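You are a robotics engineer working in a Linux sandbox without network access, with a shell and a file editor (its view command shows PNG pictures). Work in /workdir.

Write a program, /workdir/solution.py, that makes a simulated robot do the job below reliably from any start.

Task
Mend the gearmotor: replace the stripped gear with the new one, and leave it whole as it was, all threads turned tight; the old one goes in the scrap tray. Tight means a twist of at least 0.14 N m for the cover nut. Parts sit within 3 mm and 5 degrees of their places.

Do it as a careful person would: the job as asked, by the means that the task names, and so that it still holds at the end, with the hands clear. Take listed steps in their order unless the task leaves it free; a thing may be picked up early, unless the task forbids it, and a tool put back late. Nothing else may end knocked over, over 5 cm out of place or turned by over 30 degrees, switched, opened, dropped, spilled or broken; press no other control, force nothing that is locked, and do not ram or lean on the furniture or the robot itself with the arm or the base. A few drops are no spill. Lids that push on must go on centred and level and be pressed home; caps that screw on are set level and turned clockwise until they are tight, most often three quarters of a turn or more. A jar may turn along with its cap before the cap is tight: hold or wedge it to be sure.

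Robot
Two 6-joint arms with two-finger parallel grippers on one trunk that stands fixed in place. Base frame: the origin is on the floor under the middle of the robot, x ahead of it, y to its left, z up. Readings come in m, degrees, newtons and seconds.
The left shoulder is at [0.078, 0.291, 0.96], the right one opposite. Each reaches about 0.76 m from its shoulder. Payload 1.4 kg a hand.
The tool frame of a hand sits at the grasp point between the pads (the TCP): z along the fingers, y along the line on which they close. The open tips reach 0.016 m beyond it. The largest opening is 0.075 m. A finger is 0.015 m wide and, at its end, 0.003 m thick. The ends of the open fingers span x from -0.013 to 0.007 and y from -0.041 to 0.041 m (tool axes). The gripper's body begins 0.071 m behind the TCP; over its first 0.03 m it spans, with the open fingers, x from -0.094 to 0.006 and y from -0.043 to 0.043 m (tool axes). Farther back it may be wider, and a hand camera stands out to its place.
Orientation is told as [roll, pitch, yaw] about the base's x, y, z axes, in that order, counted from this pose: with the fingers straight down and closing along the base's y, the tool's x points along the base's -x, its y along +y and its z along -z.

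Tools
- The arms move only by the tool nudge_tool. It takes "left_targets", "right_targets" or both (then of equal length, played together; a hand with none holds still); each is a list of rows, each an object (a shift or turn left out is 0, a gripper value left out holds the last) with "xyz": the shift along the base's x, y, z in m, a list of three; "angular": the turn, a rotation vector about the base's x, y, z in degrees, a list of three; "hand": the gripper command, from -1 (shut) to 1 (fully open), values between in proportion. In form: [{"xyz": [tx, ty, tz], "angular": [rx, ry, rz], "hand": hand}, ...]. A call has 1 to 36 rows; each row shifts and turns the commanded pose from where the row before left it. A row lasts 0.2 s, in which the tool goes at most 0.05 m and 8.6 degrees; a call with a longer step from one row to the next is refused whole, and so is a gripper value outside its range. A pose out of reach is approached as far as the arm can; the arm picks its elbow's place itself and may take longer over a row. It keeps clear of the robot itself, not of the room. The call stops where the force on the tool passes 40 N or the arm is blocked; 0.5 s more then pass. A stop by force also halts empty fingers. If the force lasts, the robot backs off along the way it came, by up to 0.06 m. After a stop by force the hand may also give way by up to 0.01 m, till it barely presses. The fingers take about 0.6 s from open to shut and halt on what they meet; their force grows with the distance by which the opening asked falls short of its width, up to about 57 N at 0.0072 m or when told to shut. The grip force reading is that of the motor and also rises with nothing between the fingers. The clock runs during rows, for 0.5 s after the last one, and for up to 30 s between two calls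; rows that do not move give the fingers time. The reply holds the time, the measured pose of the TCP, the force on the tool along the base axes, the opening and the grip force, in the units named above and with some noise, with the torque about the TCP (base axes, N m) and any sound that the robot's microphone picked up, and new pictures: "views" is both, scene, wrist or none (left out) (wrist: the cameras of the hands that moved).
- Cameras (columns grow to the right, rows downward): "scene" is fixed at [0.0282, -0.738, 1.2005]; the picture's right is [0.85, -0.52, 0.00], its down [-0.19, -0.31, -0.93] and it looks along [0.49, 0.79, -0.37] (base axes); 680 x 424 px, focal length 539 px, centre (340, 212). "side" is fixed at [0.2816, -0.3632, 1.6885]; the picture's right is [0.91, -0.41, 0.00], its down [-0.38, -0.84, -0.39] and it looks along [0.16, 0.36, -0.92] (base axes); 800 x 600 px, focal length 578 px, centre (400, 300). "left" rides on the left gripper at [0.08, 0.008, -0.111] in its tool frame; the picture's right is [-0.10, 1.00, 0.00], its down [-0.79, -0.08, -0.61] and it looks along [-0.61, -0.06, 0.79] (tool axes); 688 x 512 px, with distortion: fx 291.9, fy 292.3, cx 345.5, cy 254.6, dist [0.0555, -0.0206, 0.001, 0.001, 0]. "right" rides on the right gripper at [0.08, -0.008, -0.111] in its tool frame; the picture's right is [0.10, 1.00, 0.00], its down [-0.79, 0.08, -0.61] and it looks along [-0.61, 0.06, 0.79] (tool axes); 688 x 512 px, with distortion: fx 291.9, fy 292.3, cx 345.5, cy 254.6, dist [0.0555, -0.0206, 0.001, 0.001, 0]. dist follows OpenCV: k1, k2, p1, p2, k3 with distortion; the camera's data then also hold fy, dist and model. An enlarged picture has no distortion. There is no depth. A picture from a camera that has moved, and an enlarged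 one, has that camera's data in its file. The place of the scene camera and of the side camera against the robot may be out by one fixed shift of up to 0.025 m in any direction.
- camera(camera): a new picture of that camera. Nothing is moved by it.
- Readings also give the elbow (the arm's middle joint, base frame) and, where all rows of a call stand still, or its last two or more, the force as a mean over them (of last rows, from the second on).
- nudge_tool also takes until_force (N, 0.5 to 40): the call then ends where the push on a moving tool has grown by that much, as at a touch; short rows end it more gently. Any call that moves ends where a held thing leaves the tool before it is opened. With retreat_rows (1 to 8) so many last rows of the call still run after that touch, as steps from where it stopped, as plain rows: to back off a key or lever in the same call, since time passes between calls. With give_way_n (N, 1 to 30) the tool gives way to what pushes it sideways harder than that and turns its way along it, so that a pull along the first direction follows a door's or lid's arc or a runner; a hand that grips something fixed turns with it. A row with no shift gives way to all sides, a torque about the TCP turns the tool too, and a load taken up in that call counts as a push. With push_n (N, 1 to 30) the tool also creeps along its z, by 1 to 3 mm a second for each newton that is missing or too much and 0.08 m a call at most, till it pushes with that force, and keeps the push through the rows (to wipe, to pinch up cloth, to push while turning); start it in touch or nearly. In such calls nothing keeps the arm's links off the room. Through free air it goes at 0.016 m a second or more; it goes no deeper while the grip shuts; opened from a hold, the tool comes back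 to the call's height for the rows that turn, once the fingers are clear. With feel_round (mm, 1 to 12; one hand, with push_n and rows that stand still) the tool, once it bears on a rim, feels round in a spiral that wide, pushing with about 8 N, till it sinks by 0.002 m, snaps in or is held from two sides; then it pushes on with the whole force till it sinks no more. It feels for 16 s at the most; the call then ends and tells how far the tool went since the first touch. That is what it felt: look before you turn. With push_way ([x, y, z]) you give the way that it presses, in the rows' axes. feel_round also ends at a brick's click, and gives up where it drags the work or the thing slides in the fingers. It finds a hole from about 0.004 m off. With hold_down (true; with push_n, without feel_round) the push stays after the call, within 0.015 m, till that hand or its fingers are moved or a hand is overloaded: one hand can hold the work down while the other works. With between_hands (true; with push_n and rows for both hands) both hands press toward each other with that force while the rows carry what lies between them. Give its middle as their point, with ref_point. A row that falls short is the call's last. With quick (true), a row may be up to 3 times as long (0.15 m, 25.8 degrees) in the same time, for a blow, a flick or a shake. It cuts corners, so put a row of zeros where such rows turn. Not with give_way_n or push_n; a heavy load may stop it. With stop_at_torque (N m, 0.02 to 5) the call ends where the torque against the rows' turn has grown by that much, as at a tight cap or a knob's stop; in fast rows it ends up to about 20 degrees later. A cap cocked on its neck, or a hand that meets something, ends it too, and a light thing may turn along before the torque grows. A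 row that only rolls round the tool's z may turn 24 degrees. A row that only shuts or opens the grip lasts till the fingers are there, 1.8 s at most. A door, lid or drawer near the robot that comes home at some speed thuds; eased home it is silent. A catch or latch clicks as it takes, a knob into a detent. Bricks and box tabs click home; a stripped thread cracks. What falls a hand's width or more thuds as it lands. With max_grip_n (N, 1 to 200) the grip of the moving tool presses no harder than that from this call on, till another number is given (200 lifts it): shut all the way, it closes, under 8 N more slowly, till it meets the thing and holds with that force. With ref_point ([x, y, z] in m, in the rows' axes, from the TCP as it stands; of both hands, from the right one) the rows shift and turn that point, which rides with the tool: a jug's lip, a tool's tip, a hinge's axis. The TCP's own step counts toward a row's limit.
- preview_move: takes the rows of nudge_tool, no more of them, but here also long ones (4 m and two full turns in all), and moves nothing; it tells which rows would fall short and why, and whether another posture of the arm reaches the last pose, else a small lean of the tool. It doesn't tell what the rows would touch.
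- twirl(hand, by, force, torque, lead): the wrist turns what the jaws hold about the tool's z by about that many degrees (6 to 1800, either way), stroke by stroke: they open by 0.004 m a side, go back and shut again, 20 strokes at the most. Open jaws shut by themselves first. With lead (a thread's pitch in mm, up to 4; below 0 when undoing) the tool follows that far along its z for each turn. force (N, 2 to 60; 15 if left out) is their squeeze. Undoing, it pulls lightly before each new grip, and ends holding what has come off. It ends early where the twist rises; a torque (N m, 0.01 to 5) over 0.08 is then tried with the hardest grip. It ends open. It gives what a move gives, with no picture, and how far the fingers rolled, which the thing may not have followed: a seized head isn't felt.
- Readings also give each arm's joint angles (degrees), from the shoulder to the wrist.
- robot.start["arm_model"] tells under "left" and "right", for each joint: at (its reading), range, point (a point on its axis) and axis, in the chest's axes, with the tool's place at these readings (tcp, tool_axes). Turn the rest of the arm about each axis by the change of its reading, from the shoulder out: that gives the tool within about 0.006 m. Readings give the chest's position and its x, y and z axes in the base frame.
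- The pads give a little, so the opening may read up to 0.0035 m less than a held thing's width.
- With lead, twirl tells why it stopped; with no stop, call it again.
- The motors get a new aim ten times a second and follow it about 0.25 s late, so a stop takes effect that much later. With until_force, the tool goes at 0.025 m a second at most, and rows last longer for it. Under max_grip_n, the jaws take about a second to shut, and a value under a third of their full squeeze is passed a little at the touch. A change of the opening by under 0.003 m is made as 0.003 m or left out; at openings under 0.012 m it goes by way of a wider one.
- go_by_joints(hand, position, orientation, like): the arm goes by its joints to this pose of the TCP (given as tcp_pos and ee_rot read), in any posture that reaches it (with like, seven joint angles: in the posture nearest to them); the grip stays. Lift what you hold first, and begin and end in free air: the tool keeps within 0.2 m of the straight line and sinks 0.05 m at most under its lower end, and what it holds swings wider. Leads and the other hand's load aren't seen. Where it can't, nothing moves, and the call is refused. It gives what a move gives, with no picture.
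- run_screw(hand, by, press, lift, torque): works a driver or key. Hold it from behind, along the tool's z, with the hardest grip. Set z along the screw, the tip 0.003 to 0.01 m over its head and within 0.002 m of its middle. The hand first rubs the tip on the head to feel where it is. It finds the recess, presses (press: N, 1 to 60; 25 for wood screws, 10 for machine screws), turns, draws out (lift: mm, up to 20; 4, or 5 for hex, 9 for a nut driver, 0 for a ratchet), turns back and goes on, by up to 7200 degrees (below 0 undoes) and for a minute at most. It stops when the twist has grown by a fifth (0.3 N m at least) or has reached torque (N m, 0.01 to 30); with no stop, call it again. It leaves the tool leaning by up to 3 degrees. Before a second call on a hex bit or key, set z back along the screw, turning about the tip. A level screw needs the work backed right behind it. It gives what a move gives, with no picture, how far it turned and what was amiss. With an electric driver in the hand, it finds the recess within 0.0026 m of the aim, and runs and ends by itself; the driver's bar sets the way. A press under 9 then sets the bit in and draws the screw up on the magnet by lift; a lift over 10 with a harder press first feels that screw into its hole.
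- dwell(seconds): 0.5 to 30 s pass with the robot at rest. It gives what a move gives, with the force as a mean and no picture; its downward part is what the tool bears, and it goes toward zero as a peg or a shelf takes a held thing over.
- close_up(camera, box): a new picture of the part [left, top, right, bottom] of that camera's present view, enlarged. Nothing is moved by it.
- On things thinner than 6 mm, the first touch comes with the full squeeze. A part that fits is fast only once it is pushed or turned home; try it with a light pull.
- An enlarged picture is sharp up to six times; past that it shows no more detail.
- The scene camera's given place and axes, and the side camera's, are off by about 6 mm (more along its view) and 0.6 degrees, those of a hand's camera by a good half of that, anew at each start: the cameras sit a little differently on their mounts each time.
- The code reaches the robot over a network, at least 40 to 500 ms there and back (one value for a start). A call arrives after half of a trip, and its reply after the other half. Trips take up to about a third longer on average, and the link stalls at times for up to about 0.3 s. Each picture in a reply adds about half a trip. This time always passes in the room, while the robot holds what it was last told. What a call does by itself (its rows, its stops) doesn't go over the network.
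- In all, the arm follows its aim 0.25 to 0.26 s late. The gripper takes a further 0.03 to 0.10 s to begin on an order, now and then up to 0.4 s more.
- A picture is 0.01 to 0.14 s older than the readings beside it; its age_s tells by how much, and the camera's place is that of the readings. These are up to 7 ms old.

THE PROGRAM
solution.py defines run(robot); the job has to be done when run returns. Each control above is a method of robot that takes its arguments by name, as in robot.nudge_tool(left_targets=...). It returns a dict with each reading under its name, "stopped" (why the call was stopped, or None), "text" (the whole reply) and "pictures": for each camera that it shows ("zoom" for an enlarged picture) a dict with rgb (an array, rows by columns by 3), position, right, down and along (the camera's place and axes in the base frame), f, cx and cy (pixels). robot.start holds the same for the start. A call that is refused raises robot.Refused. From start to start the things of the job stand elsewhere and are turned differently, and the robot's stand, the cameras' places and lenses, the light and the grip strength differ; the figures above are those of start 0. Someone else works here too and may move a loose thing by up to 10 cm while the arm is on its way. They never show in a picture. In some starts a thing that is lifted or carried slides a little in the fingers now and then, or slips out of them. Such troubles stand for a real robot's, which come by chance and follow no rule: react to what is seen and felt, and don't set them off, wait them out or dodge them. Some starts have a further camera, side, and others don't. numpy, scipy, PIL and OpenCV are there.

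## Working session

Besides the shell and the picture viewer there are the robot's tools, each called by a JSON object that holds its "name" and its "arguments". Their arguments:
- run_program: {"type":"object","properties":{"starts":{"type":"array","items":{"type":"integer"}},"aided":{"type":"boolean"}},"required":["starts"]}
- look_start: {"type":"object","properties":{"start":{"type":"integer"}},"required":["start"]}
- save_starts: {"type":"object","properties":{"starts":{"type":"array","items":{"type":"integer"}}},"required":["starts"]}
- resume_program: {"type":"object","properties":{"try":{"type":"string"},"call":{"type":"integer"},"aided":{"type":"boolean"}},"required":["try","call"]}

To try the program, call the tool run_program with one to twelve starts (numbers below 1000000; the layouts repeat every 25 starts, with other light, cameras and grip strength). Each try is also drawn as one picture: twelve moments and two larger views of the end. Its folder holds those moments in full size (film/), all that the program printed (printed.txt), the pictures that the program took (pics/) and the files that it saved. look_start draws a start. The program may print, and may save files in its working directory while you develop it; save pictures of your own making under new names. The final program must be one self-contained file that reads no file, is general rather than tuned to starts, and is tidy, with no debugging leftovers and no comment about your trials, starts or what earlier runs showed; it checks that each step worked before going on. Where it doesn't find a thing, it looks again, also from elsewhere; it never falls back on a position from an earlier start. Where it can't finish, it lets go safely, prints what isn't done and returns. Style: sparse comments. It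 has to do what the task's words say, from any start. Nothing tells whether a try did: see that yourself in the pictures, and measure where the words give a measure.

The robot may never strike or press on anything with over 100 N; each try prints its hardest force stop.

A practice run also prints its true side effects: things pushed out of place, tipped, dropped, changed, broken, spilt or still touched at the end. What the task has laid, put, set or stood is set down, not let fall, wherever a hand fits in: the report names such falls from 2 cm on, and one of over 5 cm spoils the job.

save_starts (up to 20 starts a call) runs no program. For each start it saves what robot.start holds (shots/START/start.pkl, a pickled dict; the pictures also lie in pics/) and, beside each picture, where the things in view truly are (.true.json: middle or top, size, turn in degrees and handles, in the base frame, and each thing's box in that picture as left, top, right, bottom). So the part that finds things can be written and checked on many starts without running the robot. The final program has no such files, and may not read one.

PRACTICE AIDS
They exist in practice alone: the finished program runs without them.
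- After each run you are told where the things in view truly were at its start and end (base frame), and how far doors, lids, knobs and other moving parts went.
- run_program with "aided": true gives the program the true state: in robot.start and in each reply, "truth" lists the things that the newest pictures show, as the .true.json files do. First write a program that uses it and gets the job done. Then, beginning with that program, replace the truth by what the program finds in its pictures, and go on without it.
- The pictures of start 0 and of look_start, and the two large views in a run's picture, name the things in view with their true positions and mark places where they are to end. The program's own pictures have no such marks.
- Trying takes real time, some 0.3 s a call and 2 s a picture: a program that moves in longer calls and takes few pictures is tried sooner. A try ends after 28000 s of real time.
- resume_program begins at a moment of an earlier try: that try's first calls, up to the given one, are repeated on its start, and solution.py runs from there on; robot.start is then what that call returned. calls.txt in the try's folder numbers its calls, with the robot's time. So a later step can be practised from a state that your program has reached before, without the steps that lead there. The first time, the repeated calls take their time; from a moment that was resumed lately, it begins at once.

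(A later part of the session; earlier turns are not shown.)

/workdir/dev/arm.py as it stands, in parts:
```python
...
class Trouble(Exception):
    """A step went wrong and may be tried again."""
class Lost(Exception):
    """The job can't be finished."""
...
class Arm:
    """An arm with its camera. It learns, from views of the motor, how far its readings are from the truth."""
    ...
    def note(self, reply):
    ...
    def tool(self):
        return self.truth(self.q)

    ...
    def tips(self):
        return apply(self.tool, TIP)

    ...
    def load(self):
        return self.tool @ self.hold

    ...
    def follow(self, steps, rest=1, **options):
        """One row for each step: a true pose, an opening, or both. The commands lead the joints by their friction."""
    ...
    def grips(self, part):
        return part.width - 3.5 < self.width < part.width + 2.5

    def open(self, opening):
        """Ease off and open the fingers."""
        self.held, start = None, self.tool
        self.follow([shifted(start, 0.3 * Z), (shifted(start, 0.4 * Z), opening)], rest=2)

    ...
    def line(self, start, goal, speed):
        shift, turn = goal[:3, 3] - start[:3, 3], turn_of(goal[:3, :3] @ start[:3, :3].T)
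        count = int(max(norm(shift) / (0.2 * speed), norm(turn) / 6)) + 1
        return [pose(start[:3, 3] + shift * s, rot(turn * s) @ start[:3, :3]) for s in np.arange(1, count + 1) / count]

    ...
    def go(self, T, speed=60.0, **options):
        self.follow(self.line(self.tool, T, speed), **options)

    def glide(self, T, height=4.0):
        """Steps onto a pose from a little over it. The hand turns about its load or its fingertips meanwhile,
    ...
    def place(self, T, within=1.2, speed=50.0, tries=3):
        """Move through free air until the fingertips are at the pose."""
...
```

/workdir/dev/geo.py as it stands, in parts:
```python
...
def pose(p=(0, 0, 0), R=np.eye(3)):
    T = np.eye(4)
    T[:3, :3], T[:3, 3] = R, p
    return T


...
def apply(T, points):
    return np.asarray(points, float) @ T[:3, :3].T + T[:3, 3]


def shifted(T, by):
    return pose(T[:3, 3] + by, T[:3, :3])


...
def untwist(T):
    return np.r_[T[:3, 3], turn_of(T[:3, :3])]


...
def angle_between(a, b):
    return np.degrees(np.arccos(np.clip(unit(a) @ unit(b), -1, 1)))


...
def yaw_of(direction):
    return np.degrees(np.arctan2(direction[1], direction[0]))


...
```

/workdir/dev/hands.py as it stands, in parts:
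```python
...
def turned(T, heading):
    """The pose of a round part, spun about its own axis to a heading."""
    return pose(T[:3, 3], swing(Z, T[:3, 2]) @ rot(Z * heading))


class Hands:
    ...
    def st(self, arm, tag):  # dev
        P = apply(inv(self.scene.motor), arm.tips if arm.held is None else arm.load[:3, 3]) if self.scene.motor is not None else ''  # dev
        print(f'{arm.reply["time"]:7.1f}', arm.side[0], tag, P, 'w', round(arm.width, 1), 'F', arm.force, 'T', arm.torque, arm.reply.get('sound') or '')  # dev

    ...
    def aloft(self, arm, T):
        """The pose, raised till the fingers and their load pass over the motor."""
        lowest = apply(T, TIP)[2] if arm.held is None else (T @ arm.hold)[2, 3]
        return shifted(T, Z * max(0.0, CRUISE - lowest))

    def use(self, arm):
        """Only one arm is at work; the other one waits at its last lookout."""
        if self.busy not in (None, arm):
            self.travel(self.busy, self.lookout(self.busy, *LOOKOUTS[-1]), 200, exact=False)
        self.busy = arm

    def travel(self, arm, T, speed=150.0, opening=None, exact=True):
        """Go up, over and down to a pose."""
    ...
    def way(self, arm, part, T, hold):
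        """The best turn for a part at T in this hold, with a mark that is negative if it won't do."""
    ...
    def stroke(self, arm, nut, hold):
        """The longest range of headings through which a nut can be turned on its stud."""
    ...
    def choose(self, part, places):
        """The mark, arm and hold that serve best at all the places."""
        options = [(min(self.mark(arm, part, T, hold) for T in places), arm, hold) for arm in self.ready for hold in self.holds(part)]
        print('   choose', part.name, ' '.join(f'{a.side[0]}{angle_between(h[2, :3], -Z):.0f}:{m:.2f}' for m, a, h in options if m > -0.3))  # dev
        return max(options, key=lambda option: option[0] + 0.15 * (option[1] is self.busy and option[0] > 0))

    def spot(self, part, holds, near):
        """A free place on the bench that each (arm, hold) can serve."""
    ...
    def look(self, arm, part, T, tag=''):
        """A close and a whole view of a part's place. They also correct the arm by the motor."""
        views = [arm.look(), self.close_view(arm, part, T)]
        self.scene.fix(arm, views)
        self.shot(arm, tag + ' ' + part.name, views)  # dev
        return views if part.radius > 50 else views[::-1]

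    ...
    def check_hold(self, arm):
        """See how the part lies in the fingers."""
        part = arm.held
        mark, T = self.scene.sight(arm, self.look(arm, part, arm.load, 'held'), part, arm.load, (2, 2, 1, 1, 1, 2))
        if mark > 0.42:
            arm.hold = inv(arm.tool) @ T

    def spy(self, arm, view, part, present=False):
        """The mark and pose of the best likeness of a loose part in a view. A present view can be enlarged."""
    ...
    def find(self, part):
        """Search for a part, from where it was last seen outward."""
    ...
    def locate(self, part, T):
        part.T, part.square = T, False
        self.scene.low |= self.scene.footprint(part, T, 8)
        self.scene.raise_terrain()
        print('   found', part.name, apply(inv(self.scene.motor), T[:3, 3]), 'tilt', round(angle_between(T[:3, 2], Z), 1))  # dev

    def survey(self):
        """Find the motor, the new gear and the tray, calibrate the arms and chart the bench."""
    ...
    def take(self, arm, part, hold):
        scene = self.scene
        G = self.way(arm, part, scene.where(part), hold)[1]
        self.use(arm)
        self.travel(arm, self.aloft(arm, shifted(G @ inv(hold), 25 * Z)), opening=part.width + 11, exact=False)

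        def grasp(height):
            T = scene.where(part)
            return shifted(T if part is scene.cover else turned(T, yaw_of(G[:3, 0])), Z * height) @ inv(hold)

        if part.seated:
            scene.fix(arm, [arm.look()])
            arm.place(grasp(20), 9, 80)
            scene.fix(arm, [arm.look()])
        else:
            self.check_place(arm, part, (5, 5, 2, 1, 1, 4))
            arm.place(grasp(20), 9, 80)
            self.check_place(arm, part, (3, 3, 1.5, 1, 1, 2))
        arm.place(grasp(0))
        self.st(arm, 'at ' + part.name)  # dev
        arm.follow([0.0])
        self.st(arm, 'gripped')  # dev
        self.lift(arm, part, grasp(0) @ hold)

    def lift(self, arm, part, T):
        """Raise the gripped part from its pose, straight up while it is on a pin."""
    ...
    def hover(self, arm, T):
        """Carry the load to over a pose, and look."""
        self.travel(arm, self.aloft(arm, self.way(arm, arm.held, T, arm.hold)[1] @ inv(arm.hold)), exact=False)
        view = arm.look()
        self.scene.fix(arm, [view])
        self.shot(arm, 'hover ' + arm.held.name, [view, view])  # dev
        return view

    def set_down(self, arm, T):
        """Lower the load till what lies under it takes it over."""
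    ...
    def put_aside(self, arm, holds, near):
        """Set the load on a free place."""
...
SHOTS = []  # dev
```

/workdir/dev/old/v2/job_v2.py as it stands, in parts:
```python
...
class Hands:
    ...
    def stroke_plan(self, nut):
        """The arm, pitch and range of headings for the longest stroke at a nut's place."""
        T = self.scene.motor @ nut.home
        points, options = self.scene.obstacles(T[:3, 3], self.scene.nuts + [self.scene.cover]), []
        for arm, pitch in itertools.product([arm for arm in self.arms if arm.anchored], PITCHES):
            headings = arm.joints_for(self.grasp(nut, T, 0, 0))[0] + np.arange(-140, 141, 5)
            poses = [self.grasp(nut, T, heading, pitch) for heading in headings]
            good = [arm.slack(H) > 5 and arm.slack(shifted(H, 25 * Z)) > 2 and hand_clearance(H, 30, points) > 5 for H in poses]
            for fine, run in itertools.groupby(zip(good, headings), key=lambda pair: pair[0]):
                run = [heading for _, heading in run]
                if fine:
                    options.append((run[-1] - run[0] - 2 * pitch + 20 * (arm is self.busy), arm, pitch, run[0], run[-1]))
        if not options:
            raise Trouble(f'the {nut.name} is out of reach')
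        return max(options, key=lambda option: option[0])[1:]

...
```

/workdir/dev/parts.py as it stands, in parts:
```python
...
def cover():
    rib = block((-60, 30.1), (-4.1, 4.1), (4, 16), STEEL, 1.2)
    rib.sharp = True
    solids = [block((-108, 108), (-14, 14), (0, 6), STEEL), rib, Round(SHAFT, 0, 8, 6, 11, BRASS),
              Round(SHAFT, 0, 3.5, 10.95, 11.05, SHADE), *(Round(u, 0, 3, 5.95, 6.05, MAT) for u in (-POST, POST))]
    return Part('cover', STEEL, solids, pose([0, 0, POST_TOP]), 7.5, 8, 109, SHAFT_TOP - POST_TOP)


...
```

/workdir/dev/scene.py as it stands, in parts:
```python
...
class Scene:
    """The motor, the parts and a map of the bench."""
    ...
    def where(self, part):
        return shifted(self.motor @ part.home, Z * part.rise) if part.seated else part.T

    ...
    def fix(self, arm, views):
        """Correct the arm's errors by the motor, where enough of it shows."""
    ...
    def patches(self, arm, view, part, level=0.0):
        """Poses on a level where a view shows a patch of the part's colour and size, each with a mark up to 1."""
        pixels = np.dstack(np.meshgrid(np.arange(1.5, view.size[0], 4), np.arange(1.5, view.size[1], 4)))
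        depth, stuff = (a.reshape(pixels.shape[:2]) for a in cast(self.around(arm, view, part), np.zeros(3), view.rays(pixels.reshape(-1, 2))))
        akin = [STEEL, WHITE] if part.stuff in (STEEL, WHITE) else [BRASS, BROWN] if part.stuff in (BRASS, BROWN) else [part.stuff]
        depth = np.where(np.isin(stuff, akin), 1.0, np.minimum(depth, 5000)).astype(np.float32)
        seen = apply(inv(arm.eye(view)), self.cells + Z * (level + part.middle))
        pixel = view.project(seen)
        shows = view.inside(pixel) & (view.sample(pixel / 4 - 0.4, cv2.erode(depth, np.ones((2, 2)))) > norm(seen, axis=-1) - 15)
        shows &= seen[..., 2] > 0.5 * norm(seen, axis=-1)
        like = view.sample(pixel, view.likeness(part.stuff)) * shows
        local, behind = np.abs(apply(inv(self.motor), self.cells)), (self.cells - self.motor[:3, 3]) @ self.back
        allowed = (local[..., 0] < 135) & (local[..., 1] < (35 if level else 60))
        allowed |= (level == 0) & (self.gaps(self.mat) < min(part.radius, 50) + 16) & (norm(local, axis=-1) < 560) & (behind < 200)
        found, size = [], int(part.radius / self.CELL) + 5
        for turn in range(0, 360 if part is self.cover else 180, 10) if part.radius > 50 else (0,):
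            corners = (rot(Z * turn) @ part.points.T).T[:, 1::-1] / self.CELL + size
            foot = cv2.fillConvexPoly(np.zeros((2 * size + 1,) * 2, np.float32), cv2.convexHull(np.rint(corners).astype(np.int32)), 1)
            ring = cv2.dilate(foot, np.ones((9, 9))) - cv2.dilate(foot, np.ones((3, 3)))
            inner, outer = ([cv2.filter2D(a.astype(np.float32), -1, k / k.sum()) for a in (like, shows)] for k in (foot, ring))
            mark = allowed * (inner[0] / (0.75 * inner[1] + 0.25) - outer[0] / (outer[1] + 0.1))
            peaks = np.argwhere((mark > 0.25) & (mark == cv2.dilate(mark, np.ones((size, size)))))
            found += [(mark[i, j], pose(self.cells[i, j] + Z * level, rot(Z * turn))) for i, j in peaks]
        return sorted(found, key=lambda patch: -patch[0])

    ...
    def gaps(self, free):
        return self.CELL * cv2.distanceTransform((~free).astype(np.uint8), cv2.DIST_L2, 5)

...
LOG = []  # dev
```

```bash
cd /workdir; python - <<'E'
def sub(p,a,b,n=1):
    s=open(p).read(); assert a in s,(p,a); open(p,'w').write(s.replace(a,b,n))
h='/workdir/dev/hands.py'
sub(h,"""            arm.place(grasp(20), 9, 80)
            scene.fix(arm, [arm.look()])
""","""            arm.place(grasp(20), 9, 80)
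            self.look(arm, part, scene.where(part), 'over')
""")
sub(h,"""        part.T, part.square = T, False
""","""        part.square = part is not self.scene.new and angle_between(T[:3, 2], Z) < 6 and T[2, 3] < BENCH + 4
        part.T = pose([*T[:2, 3], BENCH], rot(Z * yaw_of(T[:3, 0]))) if part.square else T
""")
sub('/workdir/dev/scene.py',"(self.gaps(self.mat) < min(part.radius, 50) + 16)","(self.gaps(self.mat | self.low) < min(part.radius, 50) + 16)")
E
cat > dev/job.py <<'E'
from hands import *
# ---------------------------------------------------------------- the job

NUT_OPENING = 29.0
TIGHT = 0.22  # N m beyond the wrist's own friction


def spiral(radius, pitch=1.0, step=0.9):
    points, angle = [], 4.0
    while pitch * angle < 2 * np.pi * radius:
        r = pitch * angle / (2 * np.pi)
        points.append(rot(Z * np.degrees(angle)) @ X * r)
        angle += min(step / r, 1.0)
    return points


class Job(Hands):
    """Fitting parts, turning nuts, and the order of it all."""

    def mount(self, arm):
        """Thread the held gear or cover onto its pin and lower it onto its seat."""
        part, scene = arm.held, self.scene
        G, entry = self.way(arm, part, scene.motor @ part.home, arm.hold)[1], part.entry

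        def at(height, aside=0.0, turn=0.0):
            return shifted(G, Z * height + aside) @ pose(part.bore, rot(Z * turn)) @ pose(-part.bore) @ inv(arm.hold)

        def height():
            return (apply(arm.load, part.bore) - G[:3, 3])[2]

        def waggle(level, swings):
            """Press to under a level, turning to and fro ever more, till the part sinks that far."""
            for by in swings:
                turns = by * np.sin(np.linspace(0, 2 * np.pi, 20 * bool(by)))
                arm.follow(arm.line(arm.tool, at(level), 20) + [at(level, 0, turn) for turn in turns] + [at(level - 3)])
                self.st(arm, f'waggle {level:.1f} by {by}: {height():.1f}')  # dev
                if height() < level + (0.5 if level > 0 else 5):
                    return
            raise Trouble(f'the {part.name} would not go down')

        self.travel(arm, at(entry + 11))
        for radius in (0, 3, 4, 4, 5):
            if radius > 3:
                arm.place(at(entry + 9), 9)
            if radius != 3:
                self.check_hold(arm)
            steps = arm.glide(at(entry - 0.5), 4.5)
            arm.follow(arm.line(arm.tool, steps[0], 50) + steps[1:] + [at(entry - 3), at(entry - 5), at(entry - 7)])
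            self.st(arm, f'pushed {height() - entry:.1f}')  # dev
            if radius and height() > entry - 3.5:
                arm.follow([at(entry - 4.5, aside) for aside in spiral(radius)] + [at(entry - 4.5), at(entry - 7)])
                self.st(arm, f'spiral {height() - entry:.1f}')  # dev
            if height() < entry - 3.5:
                break
            if not radius:  # the touch tells the part's true height, and so its distance from the camera
                sight = arm.hold[:3, 3] - arm.camera[:3, 3]
                arm.hold = shifted(arm.hold, sight * 0.7 * np.clip(entry - height(), -3, 3) / (arm.tool[2, :3] @ sight))
        else:
            raise Trouble(f'the {part.name} would not go onto its pin')
        if part is scene.cover:
            waggle(STUD_TOP - POST_TOP - 4, (0, 1, 2, 3))
        waggle(-1, (0, 0.5, 1) if part is scene.cover else (0, 6, 12))
        part.seated = True
        arm.open(part.width + 11)
        arm.go(shifted(arm.tool, 22 * Z))
        self.scene.sight(arm, self.look(arm, part, scene.where(part), 'seated'), part, scene.where(part), (1, 1, 2, 1, 1, 1))  # dev

    # Nuts

    def at_nut(self, nut, hold, heading, rise):
        return shifted(turned(self.scene.motor @ nut.home, heading), Z * rise) @ inv(hold)

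    def arc(self, nut, hold, start, end, rise, lead=0.0, step=20.0):
        share = np.linspace(0, 1, int(abs(end - start) / step) + 2)[1:]
        share = 0.75 * share + 0.125 * (1 - np.cos(np.pi * share))
        return [self.at_nut(nut, hold, start + s * (end - start), rise + lead * s * (end - start) / 360) for s in share]

    def straddle(self, arm, nut, hold):
        """Set the open fingers round a nut on its stud, after views from both ends of the stroke."""
        low, high = self.stroke(arm, nut, hold)
        self.use(arm)
        for heading in (high, low, (low + high) / 2):
            self.travel(arm, self.at_nut(nut, hold, heading, 25), opening=NUT_OPENING)
            self.scene.fix(arm, [arm.look()])
        low, high = self.stroke(arm, nut, hold)
        print('   stroke', arm.side, round(angle_between(hold[2, :3], -Z)), round(low), round(high))  # dev
        if high - low < 40:
            raise Trouble(f'the {nut.name} is out of reach')
        arm.place(self.at_nut(nut, hold, heading, nut.rise))
        return low, high

    def regrip(self, arm, nut, hold, heading):
        steps = self.arc(nut, hold, yaw_of((arm.tool @ hold)[:3, 0] @ rot(Z * heading)) + heading, heading, nut.rise)
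        arm.follow([NUT_OPENING] + steps + [shifted(steps[-1], 0.2 * Z), 0.0], quick=True, rest=0)
        if not arm.grips(nut):
            raise Trouble(f'the fingers missed the {nut.name}')

    def comes_off(self, arm, nut, hold, heading):
        """Pull lightly on the gripped nut."""
        before = arm.tips[2]
        arm.go(self.at_nut(nut, hold, heading, nut.rise + 9), 45)
        self.st(arm, f'pulled {arm.tips[2] - before:.1f}')  # dev
        if arm.tips[2] > before + 5:
            return True
        arm.go(self.at_nut(nut, hold, heading, nut.rise), 45, rest=0)
        return False

    def unscrew(self, arm, nut, hold):
        low, high = self.straddle(arm, nut, hold)
        for _ in range(int(3600 / (high - low))):
            self.regrip(arm, nut, hold, low)
            arm.follow(self.arc(nut, hold, low, high, nut.rise, THREAD), quick=True, rest=0)
            nut.rise = min(nut.rise + THREAD * (high - low) / 360, THREAD_START)
            self.st(arm, f'rise {nut.rise:.2f}')  # dev
            if nut.rise > THREAD_START - THREAD and self.comes_off(arm, nut, hold, high):
                return self.lift(arm, nut, arm.tool @ hold)
        raise Trouble(f'the {nut.name} would not come off')

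    def start_nut(self, arm):
        """Set the held nut on its stud and turn it till the thread holds it."""
        nut = arm.held
        low, high = self.stroke(arm, nut, arm.hold)
        print('   stroke', arm.side, round(angle_between(arm.hold[2, :3], -Z)), round(low), round(high))  # dev
        self.travel(arm, self.at_nut(nut, arm.hold, low, nut.entry + 11))
        self.scene.fix(arm, [arm.look()])
        for radius in (0, 2.5, 3, 4):
            steps = self.arc(nut, arm.hold, low, high, nut.entry + 11)
            arm.follow(steps + arm.glide(steps[-1])[1:], quick=True, rest=0)
            self.check_hold(arm)
            steps = arm.glide(self.at_nut(nut, arm.hold, high, nut.entry - 0.5), 4.5)
            steps += [shifted(steps[-1], -depth * Z) for depth in (2.5, 4.5, 6)]
            steps += [shifted(steps[-1], aside) for aside in spiral(radius)] + steps[-1:]
            arm.follow(arm.line(arm.tool, steps[0], 50) + steps[1:])
            self.st(arm, f'pushed {radius}')  # dev
            arm.follow(self.arc(nut, arm.hold, high, low, nut.entry - 6.5, step=15), quick=True)
            self.st(arm, 'turned')  # dev
            nut.rise = THREAD_START - THREAD * (high - low) / 360
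            if not self.comes_off(arm, nut, arm.hold, low):
                nut.seated, arm.held = True, None
                return low, high
        raise Trouble(f'the {nut.name} would not take its thread')

    def run_down(self, arm, nut, hold, low, high):
        """Turn a started nut down, stroke by stroke, till it is tight."""
        for _ in range(int(4000 / (high - low))):
            self.regrip(arm, nut, hold, high)
            steps = self.arc(nut, hold, high, low, nut.rise - 0.5, THREAD, 20 if nut.rise > 1.5 else 12)
            try:
                arm.follow(steps, quick=True, rest=0, stop_at_torque=0.1)
                nut.rise, resists = max(nut.rise - THREAD * (high - low) / 360, -0.5), arm.torque[2] > 0.15
            except Trouble:
                resists = True
            self.st(arm, f'rise {nut.rise:.2f} {resists}')  # dev
            if (resists or nut.rise <= -0.5) and self.nip(arm, nut, hold, low, min(high, (low + high) / 2 + 45)):
                arm.open(NUT_OPENING)
                arm.go(shifted(arm.tool, 25 * Z))
                self.scene.sight(arm, self.look(arm, nut, self.scene.motor @ nut.home, 'tight'), nut, self.scene.motor @ nut.home, (0.3, 0.3, 3, 0.5, 0.5, 1))  # dev
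                nut.rise = 0.0
                return
        raise Trouble(f'the {nut.name} would not come tight')

    def nip(self, arm, nut, hold, low, high):
        """Turn the nut on in small steps, weighing the twist against that of the empty hand. Tells if it got tight."""
        def creep(heading):
            arm.follow([self.at_nut(nut, hold, heading + left, nut.rise) for left in (2.5, 0)], rest=2)
            return arm.torque[2]

        arm.open(NUT_OPENING)
        arm.follow(self.arc(nut, hold, yaw_of((arm.tool @ hold)[:3, 0] @ rot(Z * high)) + high, high, nut.rise), quick=True, rest=0)
        idle, twists = np.mean([creep(high - step) for step in (5, 10, 15)]), []
        arm.follow([0.0], rest=0)
        for heading in np.arange(high - 20, low - 1, -5):
            twists.append(creep(heading) - idle)
            self.st(arm, f'   nip {heading:.0f} idle {idle:.2f} twist {twists[-1]:.2f}')  # dev
            if not arm.grips(nut) or len(twists) > 3 and max(twists) < 0.07:
                return False
            if len(twists) > 1 and np.mean(twists[-2:]) > TIGHT:
                return True
        return sum(twist > 0.8 * TIGHT for twist in twists) > 3

    # The steps. Each can be begun again from wherever its part has got to.

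    def grab(self, arm, part, hold):
        (self.unscrew if part.seated and part in self.scene.nuts else self.take)(arm, part, hold)

    def best(self, part, T):
        mark, arm, hold = self.choose(part, [T])
        if mark <= 0:
            raise Trouble(f'the {part.name} can\'t be reached')
        return arm, hold

    def stage(self, part, goal):
        """Set a part on a free place from which it can be taken to a goal."""
        here = self.scene.where(part)
        first = self.best(part, here)
        second = first if np.allclose(here, goal) else self.best(part, goal)
        part.berth = self.spot(part, [first, second], goal[:3, 3]) if part.berth is None else part.berth
        self.grab(first[0], part, first[1])
        self.put_aside(first[0], [first, second], goal[:3, 3])

    def fetch(self, part, goal):
        """Take a part in a hold that also serves at the goal."""
        mark, arm, hold = self.choose(part, [self.scene.where(part), goal])
        if not part.square or mark < max(0.01, self.choose(part, [goal])[0] / 2):
            self.stage(part, goal)
            _, arm, hold = self.choose(part, [part.T, goal])
        self.take(arm, part, hold)
        return arm, hold

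    def remove(self, part):
        if part.seated or not part.square:
            self.stage(part, self.scene.motor @ part.home)

    def scrap(self, part):
        scene, tray = self.scene, self.scene.tray
        if tray.T is None:
            self.find(tray)
        arm, _ = self.fetch(part, shifted(tray.T, 4 * Z))
        for _ in range(2):
            mark, T = self.spy(arm, self.hover(arm, shifted(tray.T, 4 * Z)), tray)
            print('   tray', round(mark, 2), None if T is None else untwist(inv(tray.T) @ T))  # dev
            if mark < 0.5:
                tray.last, tray.T = tray.T, None
                raise Trouble('the scrap tray is not where it was')
            moved = norm((T - tray.T)[:3, 3])
            self.locate(tray, T)
            if moved < 20:
                break
        if self.way(arm, part, shifted(tray.T, 4 * Z), arm.hold)[0] <= 0:
            raise Trouble('the scrap tray is out of reach')
        self.set_down(arm, shifted(tray.T, 4 * Z))
        if abs(part.T[2, 3] - arm.tips[2] + 30 + part.height) > 8:
            raise Trouble(f'the {part.name} did not reach the floor of the tray')
        scene.sight(arm, self.look(arm, part, part.T, 'scrapped'), part, part.T, (3, 3, 2, 1, 1, 1))  # dev

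    def refit(self, part):
        if not part.seated:
            self.mount(self.fetch(part, self.scene.motor @ part.home)[0])

    def fasten(self, nut):
        home = self.scene.motor @ nut.home
        if nut.seated:
            arm, hold = self.best(nut, home)
            low, high = self.straddle(arm, nut, hold)
        else:
            arm, hold = self.fetch(nut, home)
            low, high = self.start_nut(arm)
        self.run_down(arm, nut, hold, low, high)

    def recover(self, part):
        """Get the hand clear after a mishap, and the part into a known place."""
        arm = self.busy
        if arm.held is not None and not arm.grips(part):
            part.last, arm.held = arm.load, None
        if arm.held is None:
            if part.T is not None and not part.seated:
                part.last, part.T = part.T, None
            arm.open(max(arm.width, part.width + 11))
        arm.go(self.aloft(arm, shifted(arm.tool, 20 * Z)), 40)
        if arm.held is not None:
            self.put_aside(arm, [(arm, arm.hold)], arm.load[:3, 3])
        if self.scene.where(part) is None:
            self.find(part)

    def insist(self, step, part):
        print(f'== {step.__name__} {part.name} at {self.busy and self.busy.reply["time"]}')  # dev
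        for attempt in range(8):
            try:
                if attempt:
                    self.recover(part)
                return step(part)
            except Trouble as trouble:
                print(f'Trouble: {trouble}.')
        raise Lost(f'the {part.name} could not be dealt with')

    def plan(self):
        scene = self.scene
        steps = [(self.remove, part) for part in (*scene.nuts, scene.cover, *scene.gears[::-1])] + [(self.scrap, scene.old)]
        return steps + [(self.refit, part) for part in (scene.new, *scene.gears, scene.cover)] + [(self.fasten, nut) for nut in scene.nuts]

    def prepare(self):
        scene, home = self.scene, self.scene.cover.home
        self.survey()
        scene.cover.berth = self.spot(scene.cover, [self.best(scene.cover, scene.motor @ home)], scene.motor[:3, 3])

    def withdraw(self):
        """Set down whatever is held, and take the hand away."""
        arm = self.busy
        if arm is not None:
            if arm.held is not None and arm.grips(arm.held):
                self.put_aside(arm, [(arm, arm.hold)], arm.load[:3, 3])
            arm.open(max(arm.width, NUT_OPENING))
            self.use(None)


def run(robot):
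    job = Job(robot)
    todo = job.plan()
    try:
        job.prepare()
        while todo:
            job.insist(*todo[0])
            todo.pop(0)
    except (Lost, Trouble, robot.Refused) as trouble:
        print(f'Stopped: {trouble}. Not done:', ', '.join(f'{step.__name__} the {part.name}' for step, part in todo))
    try:
        job.withdraw()
    except (Trouble, robot.Refused) as trouble:
        print(f'The hand is not clear: {trouble}.')
E
cat > dev/full.py <<'E'
"""Runs the job with logs, and saves the state after each step so that a try can be resumed."""
import job
from job import *
import pickle,traceback,time,os,json
np.set_printoptions(suppress=True,linewidth=220,precision=2,legacy='1.25')
class Counted:
    def __init__(s,robot,n=0): s.robot,s.n,s.start,s.Refused=robot,n,robot.start,robot.Refused
    def __getattr__(s,k):
        f=getattr(s.robot,k)
        def g(**a): s.n+=1; return f(**a)
        return g
def dump(h,name):
    keep=[(a.robot,a.reply) for a in h.arms]; r=h.robot; h.robot=None; w=[a.whole.image for a in h.arms]; cells=h.scene.cells; h.scene.cells=None
    for a in h.arms: a.robot=a.reply=a.whole.image=None
    pickle.dump(h,open(name,'wb'))
    for a,(x,y),im in zip(h.arms,keep,w): a.robot,a.reply,a.whole.image=x,y,im
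    h.robot=r; h.scene.cells=cells
def restore(robot,path):
    o=pickle.load(open('/workdir/runs/'+path,'rb')); h=Job.__new__(Job); h.robot=robot; sc=h.scene=Scene(); h.arms=[]; h.busy=None
    for k in('motor','mat','low','terrain'): setattr(sc,k,getattr(o.scene,k))
    P={p.name:p for p in sc.parts}
    for p in o.scene.parts:
        for k in('seated','T','last','berth','rise','square','decoys'): setattr(P[p.name],k,getattr(p,k))
    for b in o.arms:
        a=Arm.__new__(Arm); a.__dict__.update(b.__dict__); a.robot=robot; a.note(robot.start); a.held=b.held and P[b.held.name]; h.arms.append(a)
        if b is o.busy: h.busy=a
    return h
def dump_shots():
    for s in SHOTS:
        for v in s['views']: v.image=None
    pickle.dump(dict(log=LOG,shots=SHOTS),open('log.pkl','wb'))
def run(robot,state=None,first=0,last=99):
    robot=Counted(robot); t0=time.time()
    h=Job(robot) if state is None else restore(robot,state); todo=h.plan()
    try:
        if state is None: h.prepare()
        for k in range(first,min(last+1,len(todo))):
            dump(h,f'state{k}.pkl'); print(f'STEP {k} call {robot.n} real {time.time()-t0:.0f}',flush=True)
            h.insist(*todo[k])
        print('DONE')
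    except Exception: traceback.print_exc(file=__import__('sys').stdout)
    try: h.withdraw()
    except Exception: traceback.print_exc(file=__import__('sys').stdout)
    dump_shots()
    print('\n'*3+'.'*1500)
E
cat > dev/t_plan.py <<'E'
from job import *
import time,io,contextlib,pickle,json,glob,sys
np.set_printoptions(suppress=True,linewidth=200,precision=0)
class R: pass
seen=set()
for s in range(25):
    r=R(); r.start=pickle.load(open(f'/workdir/shots/{s}/start.pkl','rb')); h=Job(r); sc=h.scene; d={}
    for f in glob.glob(f'/workdir/shots/{s}/pics/*.true.json'):
        for x in json.load(open(f))['things']:
            if 'centre' in x: d[x['name']]=x
    c=d['gear cover plate']; sc.motor=pose([*1000*np.array(c['centre'][:2]),740],rot(Z*c['yaw']))
    key=tuple(sc.motor[:2,3].round())
    for a in h.arms: a.anchored=True
    out=[]
    def ch(p,T):
        with contextlib.redirect_stdout(io.StringIO()): m,a,hold=h.choose(p,[T])
        x=f'{p.name[:4]} {a.side[0]}{angle_between(hold[2,:3],-Z):.0f} {m:.1f}'
        if p in sc.nuts: lo,hi=h.stroke(a,p,hold); x+=f' {hi-lo:.0f}'
        out.append(x)
    P=lambda n: pose([*1000*np.array(d[n]['centre'][:2]),740],rot(Z*d[n]['yaw']))
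    if 'new gear' in d: ch(sc.new,P('new gear'))
    if 'scrap tray' in d: sc.tray.T=P('scrap tray')
    if key not in seen:
        for p in [*sc.nuts,sc.cover,*sc.gears[::-1],sc.old]: ch(p,sc.where(p)); p.seated=False
    if sc.tray.T is not None: sc.old.seated=False; ch(sc.old,shifted(sc.tray.T,4*Z))
    seen.add(key); print(s,key,' | '.join(out))
E
cd dev; time python t_plan.py
```

```text
0 (np.float64(510.0), np.float64(80.0)) new  r0 2.0 | firs l10 1.8 220 | seco r30 0.6 130 | cove l20 1.6 | outp l20 1.9 | gold l20 1.6 | blue l20 1.6 | blac l10 1.7 | stri l10 1.7 | stri r10 2.0
1 (np.float64(460.0), np.float64(180.0)) new  r10 2.0 | firs l0 2.0 230 | seco l10 1.8 220 | cove l0 1.7 | outp l10 2.0 | gold l0 1.8 | blue l0 1.7 | blac l0 1.7 | stri l10 1.7 | stri r0 2.0
2 (np.float64(410.0), np.float64(130.0)) new  r0 2.0 | firs l0 2.0 230 | seco l0 2.0 230 | cove l0 1.7 | outp l0 2.0 | gold l0 1.8 | blue l0 1.7 | blac l0 1.7 | stri l10 1.7 | stri r0 2.0
3 (np.float64(510.0), np.float64(130.0)) new  l10 2.0 | firs l10 1.8 220 | seco l30 0.7 140 | cove l10 1.6 | outp l20 1.9 | gold l10 1.7 | blue l0 1.7 | blac l0 1.7 | stri l10 1.7 | stri r10 2.0
4 (np.float64(460.0), np.float64(80.0)) new  l30 1.9 | firs l0 2.0 230 | seco r10 1.3 170 | cove l10 1.6 | outp l10 2.0 | gold l0 1.8 | blue l0 1.7 | blac l0 1.7 | stri l10 1.7 | stri r0 2.0
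5 (np.float64(460.0), np.float64(30.0)) new  r30 1.6 | firs l0 2.0 230 | seco r10 1.8 220 | cove l10 1.7 | outp l20 1.9 | gold r20 1.7 | blue l10 1.7 | blac l0 1.7 | stri l10 1.7 | stri r10 2.0
6 (np.float64(510.0), np.float64(230.0)) new  l20 1.2 | firs l10 1.8 220 | seco l10 1.7 210 | cove l0 1.7 | outp l10 2.0 | gold l0 1.8 | blue l0 1.7 | blac l0 1.7 | stri l10 1.7 | stri r10 2.0
7 (np.float64(460.0), np.float64(80.0)) new  r0 2.0 | stri r0 2.0
8 (np.float64(410.0), np.float64(130.0)) new  r0 2.0 | stri r10 2.0
9 (np.float64(460.0), np.float64(130.0)) new  l40 1.0 | firs l0 2.0 230 | seco l10 1.7 210 | cove l0 1.7 | outp l10 2.0 | gold l0 1.8 | blue l0 1.7 | blac l0 1.7 | stri l10 1.7 | stri r0 2.0
10 (np.float64(460.0), np.float64(230.0)) new  l40 1.8 | firs l0 2.0 230 | seco l0 2.0 230 | cove l0 1.7 | outp l0 2.0 | gold l0 1.8 | blue l0 1.7 | blac l0 1.7 | stri l10 1.7 | stri r0 2.0
11 (np.float64(510.0), np.float64(180.0)) new  r10 2.0 | firs l10 1.8 220 | seco l20 0.9 150 | cove l0 1.7 | outp l10 2.0 | gold l0 1.8 | blue l0 1.7 | blac l0 1.7 | stri l10 1.7 | stri r10 2.0
12 (np.float64(460.0), np.float64(30.0)) new  l30 1.9 | stri r0 2.0
13 (np.float64(460.0), np.float64(130.0)) new  r0 2.0 | stri r0 2.0
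14 (np.float64(510.0), np.float64(180.0)) new  l0 1.9 | stri r10 2.0
15 (np.float64(510.0), np.float64(80.0)) new  l40 1.8 | stri r10 2.0
16 (np.float64(488.0), np.float64(-233.0)) new  r0 1.5 | firs r30 0.8 150 | seco r0 2.0 230 | cove r0 1.7 | outp r0 2.0 | gold r0 1.8 | blue r10 1.7 | blac r10 1.7 | stri r20 1.6 | stri r0 2.0
17 (np.float64(453.0), np.float64(-198.0)) new  r0 1.8 | firs r10 1.1 150 | seco r0 2.0 230 | cove r0 1.7 | outp r0 2.0 | gold r0 1.8 | blue r0 1.7 | blac r10 1.7 | stri r20 1.6 | stri r0 2.0
18 (np.float64(510.0), np.float64(130.0)) new  l20 -7.4 | stri r10 2.0
19 (np.float64(510.0), np.float64(130.0)) new  l30 1.9 | stri r20 1.9
20 (np.float64(410.0), np.float64(180.0)) new  r0 2.0 | firs l0 2.0 230 | seco l0 2.0 230 | cove l0 1.7 | outp l0 2.0 | gold l0 1.8 | blue l0 1.7 | blac l0 1.7 | stri l10 1.7 | stri r0 2.0
21 (np.float64(460.0), np.float64(80.0)) new  l10 1.9 | stri r10 2.0
22 (np.float64(510.0), np.float64(130.0)) new  l20 1.9 | stri r10 2.0
23 (np.float64(510.0), np.float64(30.0)) new  l40 1.8 | firs l10 1.7 210 | seco r20 0.9 150 | cove l30 1.5 | outp r20 1.9 | gold l20 1.6 | blue l20 1.6 | blac l20 1.6 | stri l20 1.6 | stri r10 2.0
24 (np.float64(460.0), np.float64(80.0)) new  r0 2.0 | stri r0 2.0
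real	0m22.942s
user	0m22.939s
sys	0m0.196s
```

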